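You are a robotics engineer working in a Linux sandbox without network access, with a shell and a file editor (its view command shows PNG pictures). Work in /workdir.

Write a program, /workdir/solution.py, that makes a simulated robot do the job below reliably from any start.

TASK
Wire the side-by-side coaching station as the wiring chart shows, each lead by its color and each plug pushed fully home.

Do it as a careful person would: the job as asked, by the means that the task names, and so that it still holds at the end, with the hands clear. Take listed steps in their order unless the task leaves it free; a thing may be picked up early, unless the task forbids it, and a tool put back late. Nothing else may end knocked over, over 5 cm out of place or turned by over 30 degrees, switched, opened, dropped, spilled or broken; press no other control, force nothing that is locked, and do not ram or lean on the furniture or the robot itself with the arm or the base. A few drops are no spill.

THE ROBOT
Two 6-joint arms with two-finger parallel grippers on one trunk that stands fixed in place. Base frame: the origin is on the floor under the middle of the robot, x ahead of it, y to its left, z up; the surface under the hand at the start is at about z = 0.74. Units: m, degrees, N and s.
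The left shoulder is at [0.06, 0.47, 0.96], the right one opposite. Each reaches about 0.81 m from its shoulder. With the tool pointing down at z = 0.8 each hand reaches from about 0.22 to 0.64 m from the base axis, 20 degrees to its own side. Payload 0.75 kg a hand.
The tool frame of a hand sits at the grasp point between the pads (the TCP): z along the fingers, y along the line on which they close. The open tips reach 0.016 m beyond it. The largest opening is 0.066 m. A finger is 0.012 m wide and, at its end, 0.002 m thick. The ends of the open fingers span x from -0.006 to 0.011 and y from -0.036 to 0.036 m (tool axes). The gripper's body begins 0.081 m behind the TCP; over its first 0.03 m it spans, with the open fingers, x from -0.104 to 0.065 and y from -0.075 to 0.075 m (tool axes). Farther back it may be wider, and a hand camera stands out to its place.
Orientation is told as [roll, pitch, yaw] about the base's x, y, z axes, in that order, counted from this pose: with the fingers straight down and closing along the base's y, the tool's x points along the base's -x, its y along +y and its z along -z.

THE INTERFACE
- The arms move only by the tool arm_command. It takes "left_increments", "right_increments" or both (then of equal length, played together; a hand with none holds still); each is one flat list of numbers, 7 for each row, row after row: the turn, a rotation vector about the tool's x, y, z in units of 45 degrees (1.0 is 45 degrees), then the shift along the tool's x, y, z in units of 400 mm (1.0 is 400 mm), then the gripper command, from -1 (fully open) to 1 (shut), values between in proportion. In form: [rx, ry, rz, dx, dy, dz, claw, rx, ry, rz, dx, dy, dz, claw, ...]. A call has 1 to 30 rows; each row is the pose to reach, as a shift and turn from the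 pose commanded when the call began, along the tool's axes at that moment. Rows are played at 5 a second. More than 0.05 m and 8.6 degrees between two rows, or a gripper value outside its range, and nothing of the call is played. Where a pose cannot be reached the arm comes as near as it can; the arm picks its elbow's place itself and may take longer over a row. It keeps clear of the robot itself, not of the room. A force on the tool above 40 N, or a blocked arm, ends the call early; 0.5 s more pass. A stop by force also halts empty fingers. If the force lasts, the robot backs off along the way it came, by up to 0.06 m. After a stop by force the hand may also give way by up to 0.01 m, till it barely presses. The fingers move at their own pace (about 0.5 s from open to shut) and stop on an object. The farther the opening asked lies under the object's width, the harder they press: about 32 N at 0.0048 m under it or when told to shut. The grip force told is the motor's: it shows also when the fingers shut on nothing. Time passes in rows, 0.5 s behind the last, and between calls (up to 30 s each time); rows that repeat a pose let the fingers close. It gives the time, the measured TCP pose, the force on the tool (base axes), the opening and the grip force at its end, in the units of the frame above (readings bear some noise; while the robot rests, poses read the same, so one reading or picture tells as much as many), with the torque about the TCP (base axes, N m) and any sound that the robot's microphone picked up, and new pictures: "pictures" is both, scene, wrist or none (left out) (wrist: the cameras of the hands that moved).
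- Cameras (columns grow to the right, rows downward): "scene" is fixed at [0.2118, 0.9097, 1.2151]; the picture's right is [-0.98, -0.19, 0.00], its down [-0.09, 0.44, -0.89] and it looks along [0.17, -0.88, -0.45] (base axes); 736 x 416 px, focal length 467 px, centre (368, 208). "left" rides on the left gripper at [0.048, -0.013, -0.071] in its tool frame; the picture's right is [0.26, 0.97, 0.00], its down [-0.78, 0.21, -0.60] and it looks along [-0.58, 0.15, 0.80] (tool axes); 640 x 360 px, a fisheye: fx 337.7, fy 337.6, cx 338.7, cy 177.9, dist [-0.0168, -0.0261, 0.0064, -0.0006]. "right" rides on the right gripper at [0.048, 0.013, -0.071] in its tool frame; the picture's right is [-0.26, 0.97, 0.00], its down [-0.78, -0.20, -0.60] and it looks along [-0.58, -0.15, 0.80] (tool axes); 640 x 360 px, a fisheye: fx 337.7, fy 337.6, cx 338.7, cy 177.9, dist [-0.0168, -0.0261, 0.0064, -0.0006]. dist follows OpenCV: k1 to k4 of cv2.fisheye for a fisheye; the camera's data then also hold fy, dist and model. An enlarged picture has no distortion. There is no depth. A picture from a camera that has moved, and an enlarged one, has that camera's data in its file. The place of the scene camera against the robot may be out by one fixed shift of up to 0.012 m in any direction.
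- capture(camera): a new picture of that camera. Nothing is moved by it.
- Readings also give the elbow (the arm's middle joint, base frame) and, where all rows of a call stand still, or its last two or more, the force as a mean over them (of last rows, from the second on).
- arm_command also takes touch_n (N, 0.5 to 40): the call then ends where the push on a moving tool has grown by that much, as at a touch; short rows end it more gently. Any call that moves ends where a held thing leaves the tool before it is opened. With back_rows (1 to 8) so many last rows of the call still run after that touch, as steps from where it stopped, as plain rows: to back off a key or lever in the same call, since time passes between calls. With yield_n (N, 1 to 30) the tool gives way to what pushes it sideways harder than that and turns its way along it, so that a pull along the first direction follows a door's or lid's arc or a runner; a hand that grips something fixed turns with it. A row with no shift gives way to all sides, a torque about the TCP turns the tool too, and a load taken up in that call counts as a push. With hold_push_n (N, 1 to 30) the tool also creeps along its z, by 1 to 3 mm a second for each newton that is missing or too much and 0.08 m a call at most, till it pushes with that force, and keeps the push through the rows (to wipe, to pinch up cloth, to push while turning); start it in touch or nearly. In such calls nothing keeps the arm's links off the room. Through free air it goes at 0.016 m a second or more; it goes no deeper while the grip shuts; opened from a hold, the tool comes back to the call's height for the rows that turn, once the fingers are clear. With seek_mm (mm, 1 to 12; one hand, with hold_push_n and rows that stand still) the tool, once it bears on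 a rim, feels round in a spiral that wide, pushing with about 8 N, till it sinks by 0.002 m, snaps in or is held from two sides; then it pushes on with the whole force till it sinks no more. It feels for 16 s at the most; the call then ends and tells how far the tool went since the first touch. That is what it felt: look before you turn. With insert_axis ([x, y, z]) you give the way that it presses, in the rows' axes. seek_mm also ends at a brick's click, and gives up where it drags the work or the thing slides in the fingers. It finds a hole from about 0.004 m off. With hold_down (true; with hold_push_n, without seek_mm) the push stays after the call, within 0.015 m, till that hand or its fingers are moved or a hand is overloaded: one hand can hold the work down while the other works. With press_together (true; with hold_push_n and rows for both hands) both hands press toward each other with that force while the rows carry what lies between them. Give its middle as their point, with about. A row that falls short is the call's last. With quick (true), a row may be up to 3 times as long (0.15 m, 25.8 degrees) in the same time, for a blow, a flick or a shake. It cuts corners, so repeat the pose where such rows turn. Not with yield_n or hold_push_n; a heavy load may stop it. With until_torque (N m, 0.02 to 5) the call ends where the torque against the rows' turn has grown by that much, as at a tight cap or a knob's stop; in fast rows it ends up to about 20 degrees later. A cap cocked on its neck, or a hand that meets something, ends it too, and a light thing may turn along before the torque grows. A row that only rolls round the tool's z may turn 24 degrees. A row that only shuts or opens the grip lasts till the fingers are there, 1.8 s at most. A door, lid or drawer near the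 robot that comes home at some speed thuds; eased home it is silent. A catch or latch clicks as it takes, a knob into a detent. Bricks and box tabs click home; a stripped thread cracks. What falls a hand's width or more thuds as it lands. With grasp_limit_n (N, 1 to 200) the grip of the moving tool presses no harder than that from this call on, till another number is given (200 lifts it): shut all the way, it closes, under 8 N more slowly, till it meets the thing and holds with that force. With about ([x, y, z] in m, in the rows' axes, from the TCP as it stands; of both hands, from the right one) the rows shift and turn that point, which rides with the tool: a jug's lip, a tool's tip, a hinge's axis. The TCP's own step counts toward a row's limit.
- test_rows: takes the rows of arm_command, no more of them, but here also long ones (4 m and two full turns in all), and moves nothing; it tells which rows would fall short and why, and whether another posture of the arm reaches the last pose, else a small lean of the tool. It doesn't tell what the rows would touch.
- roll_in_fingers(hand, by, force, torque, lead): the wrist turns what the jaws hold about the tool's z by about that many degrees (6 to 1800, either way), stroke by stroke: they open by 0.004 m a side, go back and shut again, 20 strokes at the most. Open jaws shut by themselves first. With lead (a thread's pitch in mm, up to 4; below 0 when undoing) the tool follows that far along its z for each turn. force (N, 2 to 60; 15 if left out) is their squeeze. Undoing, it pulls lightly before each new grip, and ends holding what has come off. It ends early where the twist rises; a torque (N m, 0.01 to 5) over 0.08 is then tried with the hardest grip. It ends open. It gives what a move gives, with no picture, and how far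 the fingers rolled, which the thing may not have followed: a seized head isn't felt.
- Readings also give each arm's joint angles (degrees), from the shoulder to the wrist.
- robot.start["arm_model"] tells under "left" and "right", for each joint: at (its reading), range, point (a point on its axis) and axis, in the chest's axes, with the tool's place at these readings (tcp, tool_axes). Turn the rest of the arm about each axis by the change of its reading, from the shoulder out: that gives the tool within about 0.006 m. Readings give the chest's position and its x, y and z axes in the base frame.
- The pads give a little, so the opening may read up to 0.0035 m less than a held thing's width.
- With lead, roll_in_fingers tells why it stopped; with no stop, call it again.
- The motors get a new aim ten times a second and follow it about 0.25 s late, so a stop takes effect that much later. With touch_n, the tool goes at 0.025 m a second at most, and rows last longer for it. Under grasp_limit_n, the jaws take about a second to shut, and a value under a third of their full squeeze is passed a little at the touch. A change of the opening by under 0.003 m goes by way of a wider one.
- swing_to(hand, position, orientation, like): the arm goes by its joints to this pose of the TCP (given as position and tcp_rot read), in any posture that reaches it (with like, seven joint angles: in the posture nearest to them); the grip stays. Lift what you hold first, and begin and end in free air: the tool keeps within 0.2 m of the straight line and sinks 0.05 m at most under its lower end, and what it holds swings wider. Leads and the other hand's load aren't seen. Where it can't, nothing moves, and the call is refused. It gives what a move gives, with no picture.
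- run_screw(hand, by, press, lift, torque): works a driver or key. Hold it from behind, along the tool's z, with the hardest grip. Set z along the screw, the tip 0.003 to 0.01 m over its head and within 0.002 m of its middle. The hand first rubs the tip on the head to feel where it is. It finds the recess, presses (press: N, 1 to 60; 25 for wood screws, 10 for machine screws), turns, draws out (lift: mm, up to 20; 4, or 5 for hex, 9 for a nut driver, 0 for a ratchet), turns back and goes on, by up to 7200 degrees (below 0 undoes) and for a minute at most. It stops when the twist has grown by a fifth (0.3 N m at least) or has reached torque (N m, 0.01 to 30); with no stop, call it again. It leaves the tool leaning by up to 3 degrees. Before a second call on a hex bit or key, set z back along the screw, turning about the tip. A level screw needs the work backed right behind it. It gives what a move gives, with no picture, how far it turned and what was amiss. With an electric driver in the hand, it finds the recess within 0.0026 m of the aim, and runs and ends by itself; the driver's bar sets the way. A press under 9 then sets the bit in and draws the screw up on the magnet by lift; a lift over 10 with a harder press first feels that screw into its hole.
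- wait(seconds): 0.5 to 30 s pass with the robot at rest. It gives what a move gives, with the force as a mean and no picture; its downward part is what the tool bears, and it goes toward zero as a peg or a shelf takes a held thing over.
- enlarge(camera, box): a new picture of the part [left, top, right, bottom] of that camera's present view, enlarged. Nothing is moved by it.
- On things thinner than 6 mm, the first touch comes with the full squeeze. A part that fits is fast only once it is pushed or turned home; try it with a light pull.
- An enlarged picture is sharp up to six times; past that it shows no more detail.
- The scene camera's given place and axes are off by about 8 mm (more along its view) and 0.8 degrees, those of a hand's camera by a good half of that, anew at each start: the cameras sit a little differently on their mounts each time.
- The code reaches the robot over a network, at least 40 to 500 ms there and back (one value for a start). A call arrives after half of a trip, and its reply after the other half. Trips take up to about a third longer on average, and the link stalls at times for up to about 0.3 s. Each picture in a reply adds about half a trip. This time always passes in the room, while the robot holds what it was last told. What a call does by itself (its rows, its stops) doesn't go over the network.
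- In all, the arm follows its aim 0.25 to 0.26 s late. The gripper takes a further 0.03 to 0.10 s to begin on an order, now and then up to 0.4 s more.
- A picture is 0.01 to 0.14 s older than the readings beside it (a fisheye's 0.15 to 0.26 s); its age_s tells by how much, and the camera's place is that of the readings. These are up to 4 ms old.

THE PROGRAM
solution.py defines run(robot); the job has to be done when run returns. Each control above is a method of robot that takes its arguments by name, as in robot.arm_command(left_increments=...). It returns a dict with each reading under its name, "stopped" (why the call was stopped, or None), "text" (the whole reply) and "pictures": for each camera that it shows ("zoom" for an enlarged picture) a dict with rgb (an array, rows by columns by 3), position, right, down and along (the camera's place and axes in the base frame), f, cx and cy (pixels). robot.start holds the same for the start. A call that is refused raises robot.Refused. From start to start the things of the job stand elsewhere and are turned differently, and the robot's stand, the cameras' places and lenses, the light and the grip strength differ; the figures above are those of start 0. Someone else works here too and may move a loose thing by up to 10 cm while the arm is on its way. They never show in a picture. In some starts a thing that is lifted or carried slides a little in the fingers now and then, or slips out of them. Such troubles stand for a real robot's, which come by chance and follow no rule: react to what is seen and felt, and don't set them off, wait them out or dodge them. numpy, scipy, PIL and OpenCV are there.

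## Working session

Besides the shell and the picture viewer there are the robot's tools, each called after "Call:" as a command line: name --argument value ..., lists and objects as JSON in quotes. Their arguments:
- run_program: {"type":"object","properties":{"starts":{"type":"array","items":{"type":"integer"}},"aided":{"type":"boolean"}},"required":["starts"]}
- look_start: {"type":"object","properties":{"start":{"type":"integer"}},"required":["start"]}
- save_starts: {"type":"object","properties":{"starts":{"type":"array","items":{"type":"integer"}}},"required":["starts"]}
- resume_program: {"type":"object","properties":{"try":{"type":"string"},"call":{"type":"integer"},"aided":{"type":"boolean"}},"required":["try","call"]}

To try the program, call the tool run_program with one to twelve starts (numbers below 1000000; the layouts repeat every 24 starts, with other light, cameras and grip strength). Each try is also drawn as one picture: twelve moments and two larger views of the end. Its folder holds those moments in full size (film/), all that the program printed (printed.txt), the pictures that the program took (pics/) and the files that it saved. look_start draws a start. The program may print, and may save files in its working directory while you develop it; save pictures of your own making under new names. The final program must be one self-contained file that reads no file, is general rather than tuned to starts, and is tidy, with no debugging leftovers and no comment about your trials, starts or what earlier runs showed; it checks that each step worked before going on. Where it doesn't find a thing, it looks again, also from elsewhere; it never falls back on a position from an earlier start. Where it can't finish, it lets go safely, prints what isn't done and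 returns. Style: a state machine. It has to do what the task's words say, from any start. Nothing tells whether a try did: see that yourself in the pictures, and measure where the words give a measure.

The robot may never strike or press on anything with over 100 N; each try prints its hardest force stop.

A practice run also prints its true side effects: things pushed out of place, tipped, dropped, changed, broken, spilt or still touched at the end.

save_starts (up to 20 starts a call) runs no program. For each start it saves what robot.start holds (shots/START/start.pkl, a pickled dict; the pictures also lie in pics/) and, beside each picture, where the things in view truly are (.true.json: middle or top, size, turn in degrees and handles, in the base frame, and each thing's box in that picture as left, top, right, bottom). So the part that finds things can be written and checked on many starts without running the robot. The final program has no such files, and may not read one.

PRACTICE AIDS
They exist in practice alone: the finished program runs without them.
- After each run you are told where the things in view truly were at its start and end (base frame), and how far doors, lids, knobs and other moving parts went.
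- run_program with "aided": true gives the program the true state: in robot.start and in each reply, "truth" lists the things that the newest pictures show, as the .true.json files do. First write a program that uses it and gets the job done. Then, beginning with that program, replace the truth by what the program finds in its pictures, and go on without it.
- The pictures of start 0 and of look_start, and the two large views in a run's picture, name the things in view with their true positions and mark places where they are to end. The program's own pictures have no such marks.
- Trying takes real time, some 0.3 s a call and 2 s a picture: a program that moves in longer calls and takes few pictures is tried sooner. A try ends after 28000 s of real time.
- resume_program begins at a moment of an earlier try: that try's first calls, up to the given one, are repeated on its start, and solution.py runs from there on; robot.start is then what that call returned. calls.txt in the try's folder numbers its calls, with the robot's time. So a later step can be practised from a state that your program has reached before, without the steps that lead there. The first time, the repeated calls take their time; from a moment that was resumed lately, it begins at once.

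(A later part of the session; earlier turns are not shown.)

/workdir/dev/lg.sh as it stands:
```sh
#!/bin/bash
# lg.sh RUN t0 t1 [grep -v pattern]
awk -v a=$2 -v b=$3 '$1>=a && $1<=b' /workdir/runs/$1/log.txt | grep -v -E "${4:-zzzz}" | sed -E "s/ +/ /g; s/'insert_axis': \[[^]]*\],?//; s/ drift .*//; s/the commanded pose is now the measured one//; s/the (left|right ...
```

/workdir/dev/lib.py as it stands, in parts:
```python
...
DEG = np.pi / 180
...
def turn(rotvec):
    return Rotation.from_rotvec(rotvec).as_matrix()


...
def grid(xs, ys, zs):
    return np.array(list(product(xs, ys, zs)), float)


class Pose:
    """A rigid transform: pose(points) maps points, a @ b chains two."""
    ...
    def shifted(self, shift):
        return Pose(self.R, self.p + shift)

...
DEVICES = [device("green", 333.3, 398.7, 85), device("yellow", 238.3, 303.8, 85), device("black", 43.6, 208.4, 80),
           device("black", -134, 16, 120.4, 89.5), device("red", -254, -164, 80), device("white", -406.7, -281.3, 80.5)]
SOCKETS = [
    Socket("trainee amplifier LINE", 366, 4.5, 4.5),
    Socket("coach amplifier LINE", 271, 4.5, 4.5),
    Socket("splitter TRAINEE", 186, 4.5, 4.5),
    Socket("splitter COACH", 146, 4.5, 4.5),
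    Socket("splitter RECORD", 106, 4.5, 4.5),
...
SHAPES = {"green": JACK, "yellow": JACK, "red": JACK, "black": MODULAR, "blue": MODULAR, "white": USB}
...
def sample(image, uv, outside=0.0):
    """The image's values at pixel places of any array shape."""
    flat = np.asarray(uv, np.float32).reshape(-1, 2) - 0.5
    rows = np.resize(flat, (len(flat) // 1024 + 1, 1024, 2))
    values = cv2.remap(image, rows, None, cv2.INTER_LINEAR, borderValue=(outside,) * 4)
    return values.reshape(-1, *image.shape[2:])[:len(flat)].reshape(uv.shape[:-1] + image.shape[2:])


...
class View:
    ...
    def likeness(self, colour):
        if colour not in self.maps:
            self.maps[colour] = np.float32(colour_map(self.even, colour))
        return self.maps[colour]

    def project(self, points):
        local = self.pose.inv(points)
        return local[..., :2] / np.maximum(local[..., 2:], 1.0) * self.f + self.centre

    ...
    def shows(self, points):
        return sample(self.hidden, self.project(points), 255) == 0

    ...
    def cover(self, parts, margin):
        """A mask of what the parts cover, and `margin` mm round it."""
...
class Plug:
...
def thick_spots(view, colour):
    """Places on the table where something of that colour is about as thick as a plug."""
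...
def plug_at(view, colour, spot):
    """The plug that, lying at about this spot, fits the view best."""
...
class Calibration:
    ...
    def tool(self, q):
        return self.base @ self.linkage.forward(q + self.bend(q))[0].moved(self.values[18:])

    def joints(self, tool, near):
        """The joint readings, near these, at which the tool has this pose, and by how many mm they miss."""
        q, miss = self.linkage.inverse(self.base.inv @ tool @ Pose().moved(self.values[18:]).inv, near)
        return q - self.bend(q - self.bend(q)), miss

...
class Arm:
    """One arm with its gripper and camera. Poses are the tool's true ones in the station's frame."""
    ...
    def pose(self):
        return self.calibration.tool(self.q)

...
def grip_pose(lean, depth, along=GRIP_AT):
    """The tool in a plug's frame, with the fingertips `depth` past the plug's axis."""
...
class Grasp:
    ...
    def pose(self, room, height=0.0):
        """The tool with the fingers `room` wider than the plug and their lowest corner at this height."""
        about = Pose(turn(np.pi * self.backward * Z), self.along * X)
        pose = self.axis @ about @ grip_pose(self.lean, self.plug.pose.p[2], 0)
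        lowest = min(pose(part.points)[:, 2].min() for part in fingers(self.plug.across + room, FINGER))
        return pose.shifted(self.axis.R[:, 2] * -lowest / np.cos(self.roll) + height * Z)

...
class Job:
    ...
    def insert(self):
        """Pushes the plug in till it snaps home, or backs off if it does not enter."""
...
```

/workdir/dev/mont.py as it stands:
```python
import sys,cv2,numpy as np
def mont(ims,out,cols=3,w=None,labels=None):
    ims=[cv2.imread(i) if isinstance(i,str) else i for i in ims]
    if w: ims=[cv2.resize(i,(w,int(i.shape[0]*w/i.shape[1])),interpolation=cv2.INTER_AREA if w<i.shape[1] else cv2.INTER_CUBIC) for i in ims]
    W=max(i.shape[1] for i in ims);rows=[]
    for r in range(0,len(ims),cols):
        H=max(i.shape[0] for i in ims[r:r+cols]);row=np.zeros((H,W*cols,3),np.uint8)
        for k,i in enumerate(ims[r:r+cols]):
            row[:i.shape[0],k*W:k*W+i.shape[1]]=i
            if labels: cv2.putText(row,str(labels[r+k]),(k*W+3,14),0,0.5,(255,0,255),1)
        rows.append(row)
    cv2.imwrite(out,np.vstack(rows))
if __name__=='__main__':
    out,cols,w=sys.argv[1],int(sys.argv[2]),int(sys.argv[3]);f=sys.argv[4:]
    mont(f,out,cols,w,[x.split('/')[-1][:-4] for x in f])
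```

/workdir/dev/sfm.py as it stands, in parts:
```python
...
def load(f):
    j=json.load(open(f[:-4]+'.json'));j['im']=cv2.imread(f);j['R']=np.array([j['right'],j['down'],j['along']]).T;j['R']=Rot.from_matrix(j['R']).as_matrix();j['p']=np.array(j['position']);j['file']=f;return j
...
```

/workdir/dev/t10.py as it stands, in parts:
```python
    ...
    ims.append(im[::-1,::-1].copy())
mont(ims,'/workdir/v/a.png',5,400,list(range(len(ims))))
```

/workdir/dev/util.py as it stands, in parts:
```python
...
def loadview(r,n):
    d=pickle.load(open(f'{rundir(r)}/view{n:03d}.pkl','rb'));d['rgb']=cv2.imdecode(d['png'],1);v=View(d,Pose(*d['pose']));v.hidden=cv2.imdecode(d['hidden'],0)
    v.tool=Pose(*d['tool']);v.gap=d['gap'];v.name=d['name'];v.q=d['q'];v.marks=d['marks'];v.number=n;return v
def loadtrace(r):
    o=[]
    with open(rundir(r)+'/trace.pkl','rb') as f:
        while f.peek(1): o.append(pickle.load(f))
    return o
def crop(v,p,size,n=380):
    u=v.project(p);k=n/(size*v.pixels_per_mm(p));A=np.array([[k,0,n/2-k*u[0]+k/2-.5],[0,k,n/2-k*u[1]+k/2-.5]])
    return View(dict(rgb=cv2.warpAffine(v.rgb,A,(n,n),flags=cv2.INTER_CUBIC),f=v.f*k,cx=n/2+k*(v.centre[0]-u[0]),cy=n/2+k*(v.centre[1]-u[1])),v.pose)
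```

```bash
cd /workdir && cat > dev/b.py <<'E'
from util import *
class R: pass
r=R();r.start=pickle.load(open(f'shots/4/start.pkl','rb'))
S=Pose(p=(581,90,740));a=Arm(r,'right',S)
print(r.start['chest position'],r.start['chest axes'])
print(a.linkage.points,a.linkage.axes,a.linkage.rest/DEG,a.linkage.limits/DEG,a.linkage.tool.p)
for l in (22,30,38,44,50,56,62):
    P=Pose(p=SOCKETS[7].centre)@grip_pose(l*DEG,6.5)
    L=np.linalg.norm(a.linkage.tool.p-a.linkage.points[4])
    w=(S@P)(-L*Z)
    q,m=a.calibration.joints(P,np.array([.9,.9,.6,0,1.2,.9]))
    print(l,L,np.linalg.norm(w-a.linkage.points[1]),q/DEG,m)
for s in range(24):
    r.start=pickle.load(open(f'shots/{s}/start.pkl','rb'));print(s,r.start['chest position'],r.start['arm_model']['left']['point'][1],r.start['arm_model']['right']['point'][1])
E
python dev/b.py; grep -h "mount\|learn" runs/012_start4/log.txt | head -12
```

```text
[0.0001, 0.0, 0.96] [[1.0, -0.0004, 0.0], [0.0004, 1.0, 0.0], [0.0, 0.0, 1.0]]
[[  59.91 -470.02  912.  ]
 [  59.91 -470.02  960.  ]
 [ 157.16 -342.76 1220.6 ]
 [ 278.53 -184.01 1228.4 ]
 [ 339.26 -104.54 1232.3 ]
 [ 338.36 -105.64 1127.5 ]] [[ 0.    0.    1.  ]
 [-0.79  0.61  0.  ]
 [-0.79  0.61  0.  ]
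 [ 0.61  0.79  0.04]
 [-0.79  0.61  0.  ]
 [-0.01 -0.01 -1.  ]] [52.63 20.35 67.41  0.03 92.99 52.61] [[-175.  175.]
 [-104.   70.]
 [   2.  178.]
 [-175.  175.]
 [-105.  126.]
 [-175.  175.]] [ 337.66 -106.64 1032.5 ]
22 199.81744168115048 634.0183895667101 [ 47.33  74.64  18.12 -16.28  71.69  49.92] 37.22959788002612
30 199.81744168115048 616.1609739301742 [ 49.14  67.08  35.72 -25.48  57.92  58.51] 10.290362110556574
38 199.81744168115048 600.5863183578277 [ 50.96  73.47  25.79 -34.29  58.76  63.27] 0.0002424437225893024
44 199.81744168115048 590.726867038351 [ 52.25  69.66  36.34 -44.39  52.11  73.43] 0.0012354632301278218
50 199.81744168115048 582.6647903175203 [ 53.45  68.24  42.5  -55.24  48.77  83.91] 0.002308974019072458
56 199.81744168115048 576.5927072223272 [ 54.55  68.09  46.47 -66.28  47.74  94.38] 0.0001864174352513547
62 199.81744168115048 572.6838668925767 [ 55.5   68.89  48.82 -76.75  48.57 104.08] 0.0014036613327740523
0 [0.0001, -0.0001, 0.9601] [0.06, 0.47, 0.0] [0.06, -0.47, 0.0]
1 [0.0001, 0.0, 0.9601] [0.06, 0.47, 0.0] [0.06, -0.47, 0.0]
2 [-0.0001, -0.0001, 0.96] [0.06, 0.47, 0.0] [0.06, -0.47, 0.0]
3 [-0.0001, -0.0001, 0.9599] [0.06, 0.47, 0.0] [0.06, -0.47, 0.0]
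4 [0.0001, 0.0, 0.96] [0.06, 0.47, 0.0] [0.06, -0.47, 0.0]
5 [0.0001, -0.0003, 0.96] [0.06, 0.47, 0.0] [0.06, -0.47, 0.0]
6 [0.0, 0.0001, 0.9602] [0.06, 0.47, 0.0] [0.06, -0.47, 0.0]
7 [-0.0001, 0.0001, 0.9601] [0.06, 0.47, 0.0] [0.06, -0.47, 0.0]
8 [-0.0, -0.0001, 0.9601] [0.06, 0.47, 0.0] [0.06, -0.47, 0.0]
9 [-0.0, -0.0001, 0.9601] [0.06, 0.47, 0.0] [0.06, -0.47, 0.0]
10 [0.0, -0.0001, 0.96] [0.06, 0.47, 0.0] [0.06, -0.47, 0.0]
11 [-0.0001, -0.0001, 0.9599] [0.06, 0.47, 0.0] [0.06, -0.47, 0.0]
12 [-0.0001, -0.0001, 0.96] [0.06, 0.47, 0.0] [0.06, -0.47, 0.0]
13 [0.0, -0.0001, 0.96] [0.06, 0.47, 0.0] [0.06, -0.47, 0.0]
14 [-0.0, -0.0001, 0.96] [0.06, 0.47, 0.0] [0.06, -0.47, 0.0]
15 [-0.0, -0.0001, 0.96] [0.06, 0.47, 0.0] [0.06, -0.47, 0.0]
16 [-0.0002, -0.0, 0.96] [0.06, 0.47, 0.0] [0.06, -0.47, 0.0]
17 [0.0002, 0.0001, 0.96] [0.06, 0.47, 0.0] [0.06, -0.47, 0.0]
18 [-0.0002, -0.0002, 0.9598] [0.06, 0.47, 0.0] [0.06, -0.47, 0.0]
19 [0.0001, -0.0, 0.9599] [0.06, 0.47, 0.0] [0.06, -0.47, 0.0]
20 [0.0001, 0.0001, 0.9601] [0.06, 0.47, 0.0] [0.06, -0.47, 0.0]
21 [0.0001, 0.0002, 0.96] [0.06, 0.47, 0.0] [0.06, -0.47, 0.0]
22 [-0.0, 0.0001, 0.9599] [0.06, 0.47, 0.0] [0.06, -0.47, 0.0]
23 [-0.0001, 0.0002, 0.96] [0.06, 0.47, 0.0] [0.06, -0.47, 0.0]
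   5.5 mount left [ 49.09 -13.8  -75.94] 0.85
   5.5     learn left [ 2.31  2.55  3.52 25.14 20.36 13.28] [ -0.97   0.72   0.3  -10.58  -8.56   0.78]
   9.4     learn left [0.3  0.46 0.3  2.53 2.12 1.49] [-0.06  0.16 -0.08 -0.27 -0.75 -0.14]
  12.5     learn left [0.22 0.25 0.23 1.44 1.05 1.22] [-0.03  0.13  0.08 -0.41 -0.45 -0.33]
  17.1     learn left [0.19 0.25 0.17 1.17 1.23 1.  ] [-0.04 -0.   -0.1  -0.41  1.55 -0.47]
  23.1 mount right [ 46.95   6.27 -67.73] 0.98
  23.1     learn right [ 2.55  2.3   3.53 23.57 22.68 13.12] [  0.03   1.35   1.53 -13.67  -4.23  -0.6 ]
  26.7     learn right [0.24 0.38 0.23 2.33 1.42 1.26] [-0.16 -0.07 -0.23  1.25 -1.48  0.33]
  30.0     learn right [0.26 0.24 0.26 1.28 1.4  1.21] [ 0.03  0.15 -0.01 -0.63  0.82 -0.2 ]
  34.7     learn right [0.22 0.24 0.17 1.09 1.36 1.08] [ 0.07 -0.06 -0.07 -1.04 -2.95  0.01]
  46.1     learn right [0.24 0.25 0.14 1.58 1.4  0.89] [-0.36 -0.07 -0.06  0.06 -2.08 -0.68]
  49.9     learn right [0.16 0.18 0.14 0.82 0.74 0.83] [ 0.1   0.05 -0.03  0.07 -0.42 -0.41]
```

```bash
cd /workdir && cat > dev/b.py <<'E'
from util import *
class R: pass
r=R();r.start=pickle.load(open(f'shots/4/start.pkl','rb'))
S=Pose(p=(583,94,740));a=Arm(r,'right',S)
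for along in (-15.5,-20):
 for roll,yaw in ((0,0),(3,0),(0,2),(3,2),(4,3)):
  o=[]
  for l in (38,44,48):
    P=Pose(turn(yaw*DEG*Z)@turn(roll*DEG*X),SOCKETS[7].centre)@grip_pose(l*DEG,6.5,along)
    q,m=a.calibration.joints(P,np.array([.9,.9,.6,0,1.2,.9]))
    q2,m=a.calibration.joints(P.shifted(10*X),np.array([.9,.9,.6,0,1.2,.9]))
    o.append((l,(q/DEG)[1:5].round(1),round(q2[1]/DEG,1)))
  print(along,roll,yaw,*o)
E
python dev/b.py | sed 's/array//g; s/np.float64//g'; python - <<'E'
import sys;sys.path.insert(0,'/workdir/dev')
from util import *
for r in ('012_start4','012_start3','012_start22'):
    T=loadtrace(r);print(r,max(t[3][1] for t in T)/DEG,max(t[2][1] for t in T)/DEG)
E
```

```text
-15.5 0 0 (38, ([ 77.8,  17. , -33. ,  62.5]), (80.2)) (44, ([ 71.6,  32.3, -43.3,  53.7]), (75.3)) (48, ([ 70.2,  37.4, -50.5,  50.8]), (72.9))
-15.5 3 0 (38, ([ 71.9,  29. , -33.5,  55. ]), (77.2)) (44, ([ 68.9,  38. , -44. ,  49.1]), (71.6)) (48, ([ 68. ,  41.9, -51.5,  47. ]), (70.2))
-15.5 0 2 (38, ([ 73.9,  25. , -33.4,  57.9]), (82.5)) (44, ([ 69.7,  36.3, -43.8,  50.6]), (72.6)) (48, ([ 68.4,  40.9, -51.2,  47.9]), (70.8))
-15.5 3 2 (38, ([ 70. ,  32.8, -33.3,  52.1]), (73.8)) (44, ([ 67.4,  41.1, -44.3,  46.4]), (69.7)) (48, ([ 66.6,  44.9, -52.2,  44.2]), (68.6))
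-15.5 4 3 (38, ([ 68.3,  36.4, -33.1,  49.2]), (71.4)) (44, ([ 66. ,  43.9, -44.5,  43.8]), (68.2)) (48, ([ 65.4,  47.4, -52.9,  41.8]), (67.3))
-20 0 0 (38, ([ 74.7,  23.4, -34. ,  60. ]), (77.8)) (44, ([ 70.4,  34.9, -44.1,  52.9]), (73.5)) (48, ([ 69.2,  39.5, -51.2,  50.3]), (71.6))
-20 3 0 (38, ([ 70.4,  32.1, -34.2,  53.9]), (74.3)) (44, ([ 67.8,  40.1, -44.8,  48.6]), (70.3)) (48, ([ 67.1,  43.7, -52.3,  46.6]), (69.2))
-20 0 2 (38, ([ 71.9,  28.9, -34.2,  56.4]), (77.2)) (44, ([ 68.5,  38.7, -44.5,  50. ]), (71.1)) (48, ([ 67.5,  42.9, -52. ,  47.5]), (69.6))
-20 3 2 (38, ([ 68.7,  35.6, -34.1,  51.1]), (71.8)) (44, ([ 66.4,  43.1, -45.1,  45.9]), (68.6)) (48, ([ 65.7,  46.7, -53. ,  43.9]), (67.6))
-20 4 3 (38, ([ 67.1,  38.9, -33.9,  48.3]), (69.8)) (44, ([ 65.1,  45.8, -45.4,  43.3]), (67.1)) (48, ([ 64.5,  49.1, -53.7,  41.5]), (66.3))
012_start4 70.6486017028557 70.6486017028557
012_start3 67.94866517239538 69.03051583401705
012_start22 64.91762823047897 65.37400745611414
```

```bash
cd /workdir/dev && python ins.py 012_start0 012_start15 012_start22 | cut -c1-330
```

```text
##### 012_start0
  72 whit USB R [-109 -300 5] 86 l22 r0 |h0.60 p0 x0.2 8s/7.1 SNAP it sank and be
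 111 whit USB R [-58 -301 5] 86 l16 r0  !!(115.9) it does not lie as it was seen <search>
 119 whit USB R [-21 -285 5] 26 l22 r-15  !!(124.9) it does not lie as it was seen !!(124.9) drawing a plug out by its cable
 130 whit USB cord R [-80 -313 2] 26 l0 r0  <put_down> <search>
 156 whit USB R [-94 -352 5] 16 l16 r-15 |h0.65 p1 x-0.7 8s/8.0 SNAP it sank and be
 188 blac PHON L [-160 111 6] 84 l22 r0 |h0.56 p-0 x-2.6 10s/8.4 SNAP it sank and be
 227 blac AUDI R [-113 108 6] 83 l22 r0 |h0.61 p0 x-0.4 6s/8.5 SNAP it sank and be
 268 gree LINE L [-193 461 6] 109 l16 r0 |h0.78 p-2 x0.3 7s/12.1 it sank and be 8s/4.2 SNAP it sank and be
 314 gree TRAI L [-147 478 6] 110 l22 r0 |h0.79 p-1 x-0.5 8s/6.6 SNAP it sank and be
 349 red INPU R [-82 -9 6] 92 l22 r0 |h0.43 p-1 x-2.5 16s/21.0 it sank and be|h0.20 p5 x3.0 20s/3.8 18s/0.0 !!(452.1) the plug is not in its socket
 452 red INPU R [-114 -11 6] 64 l22 r0 |h0.49 p-0 x-0.9 9s/7.1 SNAP it sank and be !!(487.3) drawing a plug out by its cable <search>
 508 red RECO R [-29 -189 6] -3 l22 r0  <put_down> !!(527.2) a move was interrupted (stopped in row 11 (right hand): the force on the tool passed it <recover> <put_down> !!(530.7) a move was interrupted (stopped in row 5 (right hand): the force on the tool passed its <recover> <put_down> !!(537.3) a move was interrupted (stopped
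 546 yell LINE L [-206 351 6] 81 l22 r0 |h0.70 p-3 x0.2 9s/7.4 SNAP it sank and be
 584 yell COAC L [-159 345 6] 80 l22 r0  !!(588.3) it does not lie as it was seen
 588 yell COAC L [-153 353 6] 104 l22 r0 |h0.81 p-2 x0.4 9s/7.3 SNAP it sank and be <search>
 628 blue NET R [-151 -170 6] 65 l22 r15 |h0.73 p-0 x-0.0 6s/7.0 SNAP it sank and be
 667 blue VOIC R [-63 -183 6] 60 l16 r-30  !!(671.5) it does not lie as it was seen
 672 blue VOIC R [-54 -174 6] 20 l16 r-30  !!(685.6) it is not in the fingers <search>
 692 blue VOIC R [-42 -192 6] 0 l16 r-15 |h0.55 p-3 x1.0 12s/7.4 SNAP it sank and be <search>
 733 red RECO L [-117 -70 6] -17 l16 r-15 |h0.84 p-1 x0.2 5s/6.7 SNAP it sank and be !!(787.8) the plug is not fully home <press> 27s/3.3 !!(834.3) the plug is not in its socket
 834 red INPU R [-78 60 6] 40 l22 r0  !!(849.5) a move was interrupted (stopped in row 4 (right hand): the force on the tool passed its <recover> <put_down> <search>
 860 red INPU R [-92 -8 6] 9 l22 r15 |h0.53 p8 x-6.0 6s/14.4 SNAP it sank and be !!(911.2) the plug is not in its socket <search>
 914 blac PHON L [-23 11 6] 27 l22 r-30 |h0.47 p1 x-2.4 7s/12.5 SNAP it sank and be !!(969.4) the plug is not fully home <press> 28s/1.1
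 end 1005.3

##### 012_start15
  72 yell LINE L [-120 266 6] 92 l22 r0 |h0.74 p-1 x0.8 8s/7.4 SNAP it sank and be
 114 yell COAC L [-72 268 6] 92 l22 r-15  !!(118.1) it does not lie as it was seen
 118 yell COAC L [-68 274 6] 64 l22 r-15  !!(134.6) it is not in the fingers <search>
 144 yell COAC L [-62 274 6] 65 l30 r-15 |h0.53 p-2 x4.5 8s/14.2 SNAP it sank and be
 181 red RECO L [-107 39 6] 77 l22 r-15 |h0.74 p-1 x-3.0 5s/9.5 it sank and be 5s/6.4 SNAP it sank and be
 221 red INPU R [-60 28 6] 76 l22 r0  !!(229.2) it does not lie as it was seen <search>
 234 red INPU R [-24 34 6] 7 l22 r15 |h0.71 p-1 x-1.4 4s/6.8 SNAP it sank and be
 265 blue VOIC R [-95 -254 6] 48 l16 r0 |h0.52 p-3 x0.9 4s/6.2 SNAP it sank and be
 296 blue NET R [-143 -264 6] 22 l16 r0 |h0.64 p3 x-1.8 4s/6.7 SNAP it sank and be
 324 gree LINE L [-243 254 6] 88 l22 r0 |h0.74 p-1 x-0.7 3s/8.1 it sank and be 18s/4.3 !!(382.5) the plug is not fully home <press> 18s/3.1 SNAP it sank and be
 409 gree TRAI L [-194 255 6] 89 l22 r0  !!(416.9) it does not lie as it was seen <search>
 423 gree TRAI L [-110 326 6] 13 l22 r0 |h0.72 p-1 x-0.3 4s/6.4 SNAP it sank and be !!(452.2) drawing a plug out by its cable
 460 whit TRAI cord R [-211 -259 2] 82 l22 r0  <put_down> <search>
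 488 whit USB R [-105 -209 5] 99 l22 r0 |h0.47 p4 x0.0 8s/5.8 SNAP it sank and be
 524 whit USB R [-255 -212 5] 114 l22 r0 |h0.55 p-1 x-0.0 4s/8.3 SNAP it sank and be
 556 blac AUDI R [-204 57 6] 100 l30 r0  !!(561.2) it does not lie as it was seen
 561 blac PHON L [-252 48 6] 100 l22 r0 |h0.55 p0 x2.5 4s/7.5 SNAP it sank and be <search> !!(602.9) drawing a plug out by its cable
 612 blac PHON cord R [-114 -37 2] 52 l22 r0  <put_down> <search> !!(642.6) drawing a plug out by its cable
 651 blac PHON cord R [-166 -46 2] 90 l22 r0  !!(664.9) it is not in the fingers !!(668.9) drawing a plug out by its cable
 678 blac PHON cord R [-159 -49 2] 53 l22 r0  !!(688.4) it does not lie as it was seen
 688 blac AUDI L [-140 -11 6] -121 l38 r0  !!(708.3) the plug is not held by its sides <put_down> <search>
 726 blac AUDI L [-121 33 6] -137 l22 r15  !!(743.3) it is not in the fingers
 747 blac AUDI R [-106 -66 6] -88 l16 r0  !!(756.0) it does not lie as it was seen <search>
 764 blac AUDI R [-102 -35 6] 117 l22 r-15  !!(777.9) the plug is not held by its sides <put_down> <search>
 796 blac AUDI R [-129 -36 6] 87 l30 r0  !!(813.5) the plug is not held by its sides <put_down> <search>
 858 blac AUDI R [-93 -52 6] -109 l0 r0  <put_down> <search>
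 914 blac AUDI L [-129 -36 6] -104 l22 r15  <put_down> <search>
 966 blac AUDI R [-169 38 6] -37 l30 r15 |h0.52 p-2 x1.4 7s/9.0 SNAP it sank and be
 end 1005.4

##### 012_start22
  60 red RECO L [-71 75 6] 112 l0 r0 |h0.67 p-2 x0.1 !!(84.0) the plug does not go in as it is held <put_down> <search>
  94 red RECO L [-130 127 6] 77 l22 r0 |h0.71 p1 x0.5 9s/7.4 SNAP it sank and be !!(128.4) drawing a plug out by its cable
 133 red RECO cord R [-32 23 2] 43 l22 r-15  <put_down> <search> !!(160.2) drawing a plug out by its cable !!(168.2) drawing a plug out by its cable
 171 red RECO cord L [-146 87 2] 1 l22 r0  !!(178.0) it does not lie as it was seen !!(178.0) drawing a plug out by its cable
 184 red RECO cord L [-146 87 2] 0 l22 r0  !!(191.9) it does not lie as it was seen
 192 gree LINE L [-89 472 6] 74 l22 r0 |h0.61 p-0 x0.4 9s/7.2 SNAP it sank and be
 224 gree TRAI L [-48 438 6] -88 l22 r0 |h0.39 p-0 x-0.0 6s/6.3 it sank and be|h0.31 p-13 x-2.0 17s/8.0|h0.24 p-6 x-4.0 18s/7.1 it sank and be|h0.21 p9 x-0.1 !!(304.0) the plug does not go in as it is held <put_down> <search> !!(314.6) drawing a plug out by its cable !!(318.2) drawing a plug out by its cable
 320 gree TRAI L [-140 195 6] 128 l22 r15  !!(328.8) it does not lie as it was seen !!(328.8) drawing a plug out by its cable
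 338 gree TRAI L [-139 195 6] 128 l22 r-30  !!(351.8) it is not in the fingers
 354 blue NET R [-140 -238 6] 108 l22 r0 |h0.70 p0 x0.9 7s/6.7 SNAP it sank and be
 398 blue VOIC R [-94 -222 6] 109 l22 r0  !!(403.2) it does not lie as it was seen !!(403.2) drawing a plug out by its cable
 407 blue VOIC cord R [-80 -215 2] 3 l22 r0  <put_down> <search>
 429 blue VOIC R [-95 -293 6] -20 l16 r0 |h0.59 p1 x-1.1 4s/6.4 SNAP it sank and be !!(452.1) drawing a plug out by its cable
 460 yell VOIC cord L [-50 312 2] 77 l22 r0  <put_down> <search>
 493 yell LINE L [-115 492 6] 68 l22 r0 |h0.68 p-1 x-0.7 4s/6.4 SNAP it sank and be <search> !!(539.1) no loose plug is in sight !!(539.1) drawing a plug out by its cable
 547 yell LINE cord L [-207 246 2] 70 l22 r0  <put_down> <search>
 578 yell COAC L [-171 305 6] 111 l16 r0 |h0.74 p1 x-0.7 7s/7.4 SNAP it sank and be
 616 blac AUDI R [-60 -31 6] 92 l22 r0 |h0.61 p-0 x1.1 5s/8.1 SNAP it sank and be !!(647.5) drawing a plug out by its cable <search> !!(668.8) drawing a plug out by its cable
 673 blac AUDI cord R [-139 -14 2] 98 l22 r0  <put_down> <search> !!(698.1) drawing a plug out by its cable
 706 blac AUDI cord R [-121 -83 2] -5 l22 r0  <put_down> <search>
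 731 blac PHON L [-218 31 6] 86 l22 r0  !!(746.8) it is not in the fingers
 750 blac PHON L [-216 50 6] -103 l22 r0  !!(757.7) it does not lie as it was seen <search>
 788 blac PHON L [-154 -123 6] -34 l38 r0 |h0.58 p-1 x0.2 4s/8.7 SNAP it sank and be <search> !!(824.5) drawing a plug out by its cable
 828 whit PHON cord R [-168 -214 2] 84 l22 r0  <put_down> <search>
 850 whit USB R [-189 -191 5] 89 l22 r0 |h0.53 p0 x-0.1 4s/6.8 SNAP it sank and be
 876 whit USB R [-105 -212 5] 98 l22 r0  !!(880.7) it does not lie as it was seen <search>
 885 whit USB R [-71 -180 5] 69 l16 r0 |h0.45 p4 x0.9 7s/6.2 SNAP it sank and be <search> !!(916.7) drawing a plug out by its cable
 921 gree USB cord L [-64 298 2] -104 l22 r0  !!(933.5) it is not in the fingers
 936 gree TRAI L [-67 262 6] -84 l22 r15  !!(947.1) it is not in the fingers
 950 gree TRAI L [-79 111 6] -128 l16 r15  !!(953.4) it does not lie as it was seen
 953 gree TRAI L [-63 209 6] 101 l16 r0  !!(963.0) it does not lie as it was seen
 963 gree TRAI L [-57 263 6] 93 l30 r-15 |h0.04 p1 x1.0 8s/18.0 it sank and be|h0.23 p-12 x5.2 18s/4.9
 end 1031.4
```

```bash
cd /workdir/dev && cat > c.py <<'E'
import re,glob,sys
for d in sorted(glob.glob('/workdir/runs/012*')):
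    L=[' '.join(l.split()) for l in open(d+'/log.txt')];rec={};cur=None
    print('##',d[-7:])
    for l in L:
        w=l.split()
        if w[1]=='==':
            cur=None
            if w[2] in('insert','press'): cur=' '.join(w[4:-1]);rec.setdefault(cur,[]).append('|'+w[2][0]+w[0].split('.')[0])
        elif cur and w[1].startswith('#') and 'view' not in l:
            n=re.findall(r'-?\d+\.\d*',l)
            if float(n[7])<17 or rec[cur][-1][-1]!='o': rec[cur].append(f"{float(n[1]):.1f}:{float(n[4]):.0f}N"+'S'*('snap' in l.partition('heard')[2])+'o'*(float(n[7])>17))
        elif w[1]=='seat':
            n=re.findall(r'-?\d+\.\d*',l);name=l.split('] ')[-1];rec.setdefault(name,[]).append(f'<{float(n[1]):.2f},{float(n[2]):.1f}>')
        if 'pop' in l.partition('heard')[2]: print('  pop at',w[0])
    for k,v in rec.items(): print(k[-12:].ljust(12),*v)
E
python c.py | cut -c1-260
```

```text
## _start0
  pop at 541.3
  pop at 849.5
recorder USB |i99 -14.4:-5NS -13.3:2No <0.49,0.3> <0.50,0.2>
hub USB      |i176 -13.2:-3NS -12.4:1No <0.47,0.3> <0.47,0.4>
litter PHONE |i214 -11.4:-2NS -11.6:2No <0.47,-0.3> <0.51,-0.5> <-0.01,-4.4> |i938 -13.9:2NS -14.4:2No <0.45,0.0>
onsole AUDIO |i259 -14.8:-2NS -15.4:-2No <0.61,-2.8> <0.59,-2.5> |p787 -50.1:1No -37.2:-4N -33.6:-9N -33.9:-9N -33.9:-5N -28.2:1No <0.49,-1.1> <0.38,-0.3> <0.53,-0.5>
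plifier LINE |i295 -14.7:0N -10.5:-3NS -10.5:-1No <0.63,0.1> <0.61,0.2>
tter TRAINEE |i337 -14.9:-0NS -15.0:2No <0.52,0.4> <0.52,1.6>
corder INPUT |i377 -7.8:-2N -44.3:4N |i404 -6.8:-6N -6.8:-14N -6.5:-12N -6.7:-6N -6.8:-6No <0.09,-12.7> |i475 -12.2:-3NS -10.9:1No <-0.01,7.8> <-0.02,-0.7> |i882 -7.5:-4NS -8.2:-0No <0.60,0.0> <0.61,0.0>
plifier LINE |i571 -13.6:-2NS -13.5:-1No <0.59,0.2> <0.60,0.3>
litter COACH |i609 -14.4:-3NS -14.2:2No <0.59,0.4> <0.59,0.3> <0.60,0.1>
console NET  |i657 -15.7:-3NS -14.6:-1No <0.51,-1.2> <0.59,-1.2> <0.51,-1.0> <0.59,-1.4> |p969 -47.5:0No -35.1:-4N -33.5:-10N -33.7:-9N -33.7:-7N -33.1:-3No
hub VOICE    |i714 -13.0:-2NS -12.5:1No <0.45,0.1> <0.45,0.2>
itter RECORD |i759 -14.5:-1NS -14.4:2No <0.60,0.4> <0.59,0.3> <0.59,0.0>
## start15
plifier LINE |i101 -14.4:-3NS -14.2:2No <0.63,-1.7> <0.63,-1.6>
litter COACH |i169 -19.6:-1NS -19.5:-1No
itter RECORD |i207 -14.3:-3N -7.8:-4NS -8.0:-2No
corder INPUT |i257 -13.3:-4NS -12.5:2No
hub VOICE    |i287 -14.1:-0NS -14.4:2No
console NET  |i316 -12.7:-1NS -12.3:2No
plifier LINE |i351 -17.9:-3N -13.6:-14N -13.4:-9N -13.4:-3N -13.5:-2No <0.66,-2.6> |p382 -50.7:1No -35.7:-6N -32.7:-2NS -32.3:2No <0.63,0.1>
tter TRAINEE |i444 -14.3:-4NS -14.4:-1No
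hub USB      |i511 -16.4:-7NS -16.4:1No
recorder USB |i548 -15.4:-2NS -15.2:0No
litter PHONE |i591 -17.5:-0NS -17.8:0No
onsole AUDIO |i990 -15.9:-3NS -16.2:-3No
## start21
  pop at 433.5
itter RECORD |i98 -14.8:-3NS -14.0:0No
corder INPUT |i140 -16.2:-2NS -15.9:1No <0.58,0.8> <0.57,0.4> <-0.01,7.8> <-0.02,-0.7>
plifier LINE |i176 -15.0:-4NS -15.8:-0No
litter COACH |i221 -15.5:-2NS -14.4:1No
console NET  |i258 -15.3:-2NS -15.4:-0No <0.53,0.2>
hub VOICE    |i291 -15.5:-2NS -15.4:0No <0.47,0.2>
recorder USB |i326 -12.6:-1N -8.7:-11N -8.9:-6N -8.8:-6No <0.54,-1.8> |p362 -47.3:0No -36.5:-6N -34.6:-2NS -34.7:-1No <0.56,-0.5> <0.43,-0.5>
hub USB      |i460 -13.9:-4NS -14.3:-0No <0.52,0.3>
plifier LINE |i494 -12.3:-2NS -12.5:1No
onsole AUDIO |i649 -10.1:-2N -44.9:4N |i679 -10.3:-5N -47.4:4N
## start22
itter RECORD |i115 -15.4:-2NS -15.5:-1No
plifier LINE |i212 -14.2:-3NS -14.3:2No
tter TRAINEE |i250 -26.9:-6N -46.8:4N |i261 -17.9:-15N -18.5:-6N -36.6:4N |i284 -13.5:-6N -41.4:5N |i986 -17.4:-5N -50.7:3N |i999 -13.1:-11N -13.0:-8N -13.1:-6N -43.5:5N
console NET  |i388 -15.7:-3NS -14.6:0No
hub VOICE    |i445 -12.7:-1NS -12.9:2No
plifier LINE |i513 -13.9:-2NS -14.0:-0No
litter COACH |i605 -10.4:-3NS -10.8:0No
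onsole AUDIO |i639 -16.3:-4NS -16.8:2No
litter PHONE |i810 -18.6:-4NS -18.6:-0No
recorder USB |i869 -15.6:-5NS -14.8:2No
hub USB      |i901 -16.1:-5NS -16.2:0No
## _start3
  pop at 875.7
plifier LINE |i103 -13.8:-13N -14.0:-9N -14.1:-2N -12.7:-13N -12.9:-9N -13.2:-3N -13.5:-2No <0.66,-2.8> |p152 -54.5:-1No -36.9:-3N -33.6:-3NS -33.3:-2No <0.60,-0.6> <0.59,-0.7>
litter COACH |i253 -17.4:-3NS -16.9:-1No
console NET  |i293 -15.9:-3NS -15.8:-1No
hub VOICE    |i327 -16.7:-1N -13.3:-2NS -12.1:2No
itter RECORD |i365 -16.8:-3NS -16.7:-1No
corder INPUT |i470 -21.8:-2N -50.8:3N |i483 -14.6:0NS -14.7:1No
hub USB      |i520 -22.3:-14N -22.5:-7N -42.7:4N |i546 -11.8:-3NS -10.6:3No
recorder USB |i611 -13.6:-2NS -13.5:2No
litter PHONE |i681 -18.5:-4NS -18.2:0No
onsole AUDIO |i736 -16.6:-4NS -16.5:-1No
plifier LINE |i808 -19.5:-12N -19.7:-8N -43.1:4N |i834 -15.2:-1NS -16.0:2No <-0.01,-0.1> |i996 -23.9:-3N -48.5:4N
tter TRAINEE |i948 -12.0:-3NS -12.0:0No
## _start4
plifier LINE |i96 -15.4:-5NS -15.5:0No
litter COACH |i130 -14.7:-4NS -14.5:2No
itter RECORD |i159 -18.0:1N -7.3:-19N -7.4:-8N -8.1:-5No <0.64,-6.2> |p194 -53.6:1No -41.0:-4N -7.8:-14N -7.9:-5N -9.0:-1N -18.1:4No <0.68,-8.4> |p225 -39.2:1No -25.7:-5N -16.4:-6NS -16.6:-0No <0.58,1.5>
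plifier LINE |i300 -16.5:-14N -16.4:-8N -16.4:-4N -14.1:0NS -13.9:2No
tter TRAINEE |i365 -13.1:-1NS -12.2:3No
hub VOICE    |i760 -7.4:-4N -47.7:4N |i781 -8.8:-8N -8.5:-15N -8.3:-11N -8.6:-2N -8.8:-1No <0.12,-15.2>
litter PHONE |i854 -16.5:-3NS -16.2:3No
onsole AUDIO |i884 -16.2:-4NS -16.0:-4No
hub USB      |i973 -15.1:-5NS -15.0:1No
```

```bash
cd /workdir/dev && cat > prof.py <<'E'
import re,glob,sys,collections
import numpy as np
T=collections.defaultdict(list)
for d in sorted(glob.glob('/workdir/runs/%s'%sys.argv[1])):
    S=[(float(l.split()[0]),l.split()[2]) for l in open(d+'/log.txt') if l.split()[1:2]==['==']]
    for a,b in zip(S,S[1:]): T[a[1]].append(b[0]-a[0])
for k,v in T.items(): print(k.ljust(12),len(v),round(np.median(v),1),round(np.mean(v),1),round(sum(v)))
E
python prof.py '012*'; bash lg.sh 012_start15 221 266; sed -n 60,64p ../runs/012_start15/calls.txt | cut -c1-300; ls -la --time-style=full-iso ../runs/012_start15/view0[0-9]0.pkl | awk '{print $7,$9}'
```

```text
calibrate    6 35.1 34.9 210
read_chart   6 4.0 4.0 24
survey       6 30.0 29.9 179
choose       282 0.0 0.0 0
approach     160 6.6 6.8 1093
take         123 8.8 8.8 1088
weigh_up     121 0.0 0.0 0
carry        74 5.0 4.8 353
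align        83 4.0 4.4 363
insert       80 11.3 13.5 1077
search       73 4.5 7.9 577
choose_cord  58 3.1 4.0 232
put_down     45 4.6 7.6 343
let_go       52 3.1 3.2 164
check        31 4.6 4.5 140
recover      10 1.4 1.5 15
inspect      19 0.0 0.0 0
press        7 23.4 24.8 173

 221.4 #99 l [-15.2 109.3 82.1] F [ 1.9 -1.1 -2.5] gap 20.4 
 221.4 == choose red splitter RECORD 0
 221.4 grasp right [-60.4 28.87 6. ] 76.65 lean 22.0 roll 0.0 False 3.63
 221.4 == approach red recorder INPUT 0
 225.4 #100 l [-219.7 478.5 214.9] F [2.7 0.4 1.5] gap 20.4   [ 0.46 -0.49 -0.51 -1.2 1.66 1.07] [ 3.05 -1.84 -4.61]
 229.2 #101 r [-64.9 8. 50.5] F [ 0.4 -1. -0.1] gap 44.0   [ 0.3 -1.8 0.52 0.37 -0.91 0.17] [ -1.06 -6.48 -17.53]
 229.2 #102 view 27 r f 622.5
 229.2 refit score -0.04
 229.2 !! it does not lie as it was seen
 229.2 == choose red recorder INPUT 0.25
 229.2 == search red recorder INPUT 0.25
 234.0 #103 r [-121.2 -27.7 208.7] F [ 0. 0.1 -1.8] gap 65.9   [-0.46 0.08 -1.08 0.06 0.58 -0.21] [-4.12 1.68 -4.89]
 234.0 #104 view 28 r f 453.9
 234.0 located 80 113 6 6
 234.0 learn right [0.17 0.18 0.14 1.04 0.82 1.06] [ 0.02 0. 0. -0.14 0.24 1.25]
 234.0 plug red [-24.27 34.81 6. ] 7.81 0.64 False
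 234.0 == choose red recorder INPUT 0.25
 234.0 grasp right [-24.27 34.81 6. ] 7.81 lean 22.0 roll 15.0 False 0.84
 234.0 == approach red recorder INPUT 0.25
 240.3 #105 r [-40.2 19.3 62.5] F [0.6 1.1 1. ] gap 44.0   [-0.02 -0.4 -0.68 -0.1 0.25 0.17] [-2.75 -2.41 -8.54]
 240.3 #106 view 29 r f 630.8
 240.3 plug red [-24.31 35.14 6. ] 6.61 0.81 False
 240.3 pose hover [-11.48 36.84 6.04] [ 0.03 -0.21 7.08]
 240.3 TRUTH hover [0.507, 0.024, 0.746] err [ 1.13 -4.3 2. ] yaw -83.0 tilt 90 [0.74, 0.752]
 240.3 hindrance 0.01 -15.5
 240.3 == take red recorder INPUT 0.25
 242.8 #107 r [-29. 29.8 41.4] F [-5.3 -6. 1.4] gap 25.1   [-0.02 -0.16 -0.26 -0.11 -0.01 0.16] [-1.58 -1.02 -3.6 ]
 244.0 #108 r [-26.7 32.5 24.5] F [-4.2 -4.2 1. ] gap 25.1   [-0.01 -0.9 1.61 -0.27 -0.99 0.48] [ 0.69 1.67 -1.54]
 245.5 #109 r [-25.5 33.3 24.4] F [ 5.4 6.9 -1.8] gap 19.0   [ 0. -0.14 0.96 -0.06 -0.41 -0.27] [1.94 2.23 3.92]
 247.2 #110 r [-25.6 33.1 21.3] F [-5.3 -6.5 6.6] gap 19.0   [-0.02 -0.21 0.88 0.11 -0.29 0.16] [1.84 2.02 2.82]
 248.4 #111 r [-25.4 33.3 20. ] F [-3.1 -3.9 7. ] gap 10.4 
 248.4 pose gripped [-9.34 39.2 4.91] [15.3 0.56 7.33]
 248.4 TRUTH gripped [0.507, 0.026, 0.746] err [-1. -4.62 3.17] yaw -83.0 tilt 91 [0.739, 0.753]
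 248.4 aloft 1.32 10.4
 250.7 #112 r [-37.6 22.2 68.8] F [ 4.9 5.5 -2.1] gap 10.4   [ 0.04 -0.14 -0.2 -0.07 0.42 -0.1 ] [ 0.08 -0.12 -2.26]
 250.7 == weigh_up red recorder INPUT 0.25
 250.7 == carry red recorder INPUT 0.25
 253.9 #113 r [ -49. -184.4 44.5] F [-0.4 0. 1.5] gap 10.4   [-0.28 0.11 -0.07 -0.39 0.32 -0.16] [-1.46 3.27 0.62]
 253.9 == align red recorder INPUT 0.25
 253.9 #114 view 30 r f 631.3
 253.9 located 13 13 2 2
 253.9 learn right [0.17 0.17 0.16 0.88 0.81 0.88] [ 0. 0.04 -0. -0.06 -0.18 -0.69]
 253.9 in hand 0.71 [ 0. -1.01 0.18 -1.44 0.28 0.68]
 253.9 pose align [ -33.96 -184.49 28.84] [ 0.57 -0.99 0.14]
 253.9 TRUTH align [0.484, -0.196, 0.77] err [-0.63 -4.41 3.21] yaw -90.0 tilt 90 [0.763, 0.776]
 255.7 #115 r [ -40.9 -185.1 43.7] F [-2.9 -2.2 1. ] gap 10.4   [-0.27 -0.07 0.05 0.16 0.32 -0.44] [-0.39 2.81 -0.08]
 256.8 #116 r [ -35.8 -187.4 44.1] F [-4.2 -2.4 0.9] gap 10.4   [ 0.07 0.05 -0.01 -0.38 0.17 0.25] [0.19 0.44 0.35]
 257.8 #117 r [ -31.3 -187.7 44.8] F [-4.1 -2.4 -0.1] gap 10.4   [ 0.1 0.17 -0.06 -0.41 0.13 0.33] [0.24 0.16 1.06]
 257.8 pose before [ -16.27 -187.77 29.26] [ 0.3 0.02 -0.03]
 257.8 TRUTH before [0.502, -0.199, 0.77] err [-0.35 -4.26 2.59] yaw -90.0 tilt 89 [0.763, 0.777]
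 257.8 == insert red recorder INPUT 0.25
 262.1 #118 r [ -13.3 -187.3 42.5] F [-3.6 -1.4 2.3] gap 10.4 {'hold_push_n': 16, 'seek_mm': 1.5, } went: [0.0068, 0.0004, -0.0008] | heard: snap | stopped in row 6 (right hand): it sank and bears again, or is held from two sides; 
 262.1 pose pushed [ 1.03 -187.61 26.78] [-0.66 1.85 -0.1 ]
 262.1 TRUTH pushed [0.519, -0.199, 0.768] err [-0.65 -4.53 2.72] yaw -91.0 tilt 90 [0.761, 0.775]
 263.4 #119 r [ -12.5 -186.7 42.6] F [ 1.8 1.8 -0.6] gap 20.4 
 265.2 #120 r [ -23.2 -188.9 88.9] F [ 3.7 2.3 -2.1] gap 20.4 
 265.2 == choose red recorder INPUT 0.25
 265.2 grasp right [ -95.31 -254.03 6.5 ] 48.54 lean 16.0 roll 0.0 False 0.67
 265.2 == approach blue hub VOICE 0
60 129.8 s arm_command
61 130.8 s arm_command
62 132.3 s arm_command
63 134.6 s arm_command
64 136.9 s arm_command
07:31:55.152163673 ../runs/012_start15/view010.pkl
07:34:17.154908947 ../runs/012_start15/view020.pkl
07:38:43.956396774 ../runs/012_start15/view030.pkl
07:42:12.192531328 ../runs/012_start15/view040.pkl
07:45:44.144240333 ../runs/012_start15/view050.pkl
07:49:05.610159190 ../runs/012_start15/view060.pkl
07:52:29.915844566 ../runs/012_start15/view070.pkl
07:54:45.669457635 ../runs/012_start15/view080.pkl
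```

```bash
cd /workdir/dev && cp lib.py lib_v2.py && cat > cand.py <<'E'
from util import *
out=[]
for d in sorted(glob.glob('/workdir/runs/01[12]*'))[int(sys.argv[1])::2]:
    r=d.split('/')[-1];st=None
    for l in open(d+'/log.txt'):
        w=l.split()
        if w[1:2]==['==']: st=w[2];col=w[3]
        if w[2:3]==['view'] and st in('survey','search','approach','choose_cord'):
            try: v=loadview(r,int(w[3]))
            except Exception: continue
            v.built=v.cover(DEVICES,2.0)
            for c in (SHAPES if st=='survey' else {col,'black'}):
                for s in thick_spots(v,c):
                    p=plug_at(v,c,s);out.append((r,int(w[3]),st,c,s,p.pose.R,p.pose.p,p.score))
    pickle.dump(out,open(f'cand{sys.argv[1]}.pkl','wb'))
print('done',len(out))
E
(OMP_NUM_THREADS=1 timeout 560 python cand.py 0 & OMP_NUM_THREADS=1 timeout 560 python cand.py 1; wait)
```

```text
done 800
done 771
```

```bash
cd /workdir/dev && cat > feat.py <<'E'
from util import *
C=pickle.load(open('cand0.pkl','rb'))+pickle.load(open('cand1.pkl','rb'))
def feats(v,p):
    L=v.likeness(p.colour);sh=p.shape
    def share(P,d):
        uv=v.project(P);return np.where(sample(v.hidden|v.built,uv,255)==0,sample(L,uv),d)
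    core=share(p.pose(grid(range(-23,-2,2),(-3,0,3),(-2,2))),.8).mean()
    tip=share(p.pose(grid(np.linspace(.55,.95,5)*sh.tip[0],(0,),(0,))),.3).mean()
    ways=turn(grid((0,),np.radians((-20,0,20)),np.radians(range(-40,41,5))))
    tail=share(p.pose(-36*X+np.outer(-np.arange(2,15),X)@np.swapaxes(ways,1,2)),.7).mean(axis=1).max()
    return core,tip,tail
out=[];last=None
for r,n,st,c,s,R,pp,sc in sorted(C,key=lambda c:(c[0],c[1],-c[7])):
    if sc<.28: continue
    if last!=(r,n): v=loadview(r,n);v.built=v.cover(DEVICES,2.0);last=(r,n);seen=[]
    p=Plug(c,Pose(R,pp),sc)
    if any(q.colour==c and np.linalg.norm(q.middle-p.middle)<12 for q in seen) or not v.shows(p.pose(grid((-32,0),(0,),(0,)))).all(): continue
    seen.append(p);w=crop(v,p.pose(-15*X),85,150)
    im=(255*(w.rgb[:,:,::-1]/255)**.7).astype('u1').copy()
    for x,col in ((p.shape.tip[0]+3,(255,0,255)),(-36,(255,255,0))): cv2.circle(im,tuple(np.int32(w.project(p.pose(x*X)))),2,col,-1)
    out.append(dict(r=r,n=n,st=st,c=c,sc=sc,f=feats(v,p),im=im[::-1,::-1].copy(),R=R,p=pp,s=s,side=p.on_side))
pickle.dump(out,open('feat.pkl','wb'));print(len(out))
for c in SHAPES:
    A=np.array([(o['sc'],*o['f']) for o in out if o['c']==c]);print(c,len(A),np.histogram(A[:,0],np.arange(.28,.9,.06))[0]);B=A[A[:,0]>.52]
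    print(np.percentile(B[:,1:],(2,10,50,90,98),axis=0).T)
E
cat > fm.py <<'E'
from util import *
O=pickle.load(open('feat.pkl','rb'))
S=[(i,o) for i,o in enumerate(O) if eval(sys.argv[1],dict(o,core=o['f'][0],tip=o['f'][1],tail=o['f'][2],i=i))]
S.sort(key=lambda a:(a[1]['c'],a[1]['sc']));print(len(S));S=S[::int(np.ceil(len(S)/96))];ims=[]
for i,o in S:
    im=o['im'].copy();t='%d|%d %d %d'%(o['sc']*100,*[x*9.99 for x in o['f'][:3]])+'s'*int(o['side'])
    cv2.putText(im,t,(2,146),0,.5,(255,255,255),3);cv2.putText(im,t,(2,146),0,.5,(0,0,0),1);ims.append(im)
mont(ims,'/workdir/v/a.png',12,150,[i for i,o in S])
E
python feat.py && python fm.py 'sc>.39 and (core<.75 or tip>.5 or tail<.6)'
```

```text
841
green 127 [ 7  8 18 17 11 20 13 16 12  5]
[[0.75 0.99 1.   1.   1.  ]
 [0.   0.   0.   0.   0.3 ]
 [0.44 0.94 1.   1.   1.  ]]
yellow 84 [ 3  3  3  5  1  4  7 34 11 12]
[[0.57 0.81 1.   1.   1.  ]
 [0.   0.   0.   0.3  0.37]
 [0.39 1.   1.   1.   1.  ]]
red 129 [ 3 13  5 10 10  8 13 28 29  9]
[[0.83 0.98 1.   1.   1.  ]
 [0.   0.   0.   0.3  0.4 ]
 [0.82 1.   1.   1.   1.  ]]
black 287 [103  46  29  24  30  39  14   2   0   0]
[[0.39 0.68 0.9  0.99 1.  ]
 [0.   0.   0.   0.3  0.61]
 [0.55 0.95 1.   1.   1.  ]]
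blue 94 [ 1  0  2  7  8 33 17 18  8  0]
[[0.92 0.96 1.   1.   1.  ]
 [0.   0.   0.   0.   0.3 ]
 [1.   1.   1.   1.   1.  ]]
white 120 [33  4  2 17 29 15 18  2  0  0]
[[0.51 0.79 0.99 1.   1.  ]
 [0.   0.   0.02 0.69 1.  ]
 [0.33 0.53 1.   1.   1.  ]]
123
```

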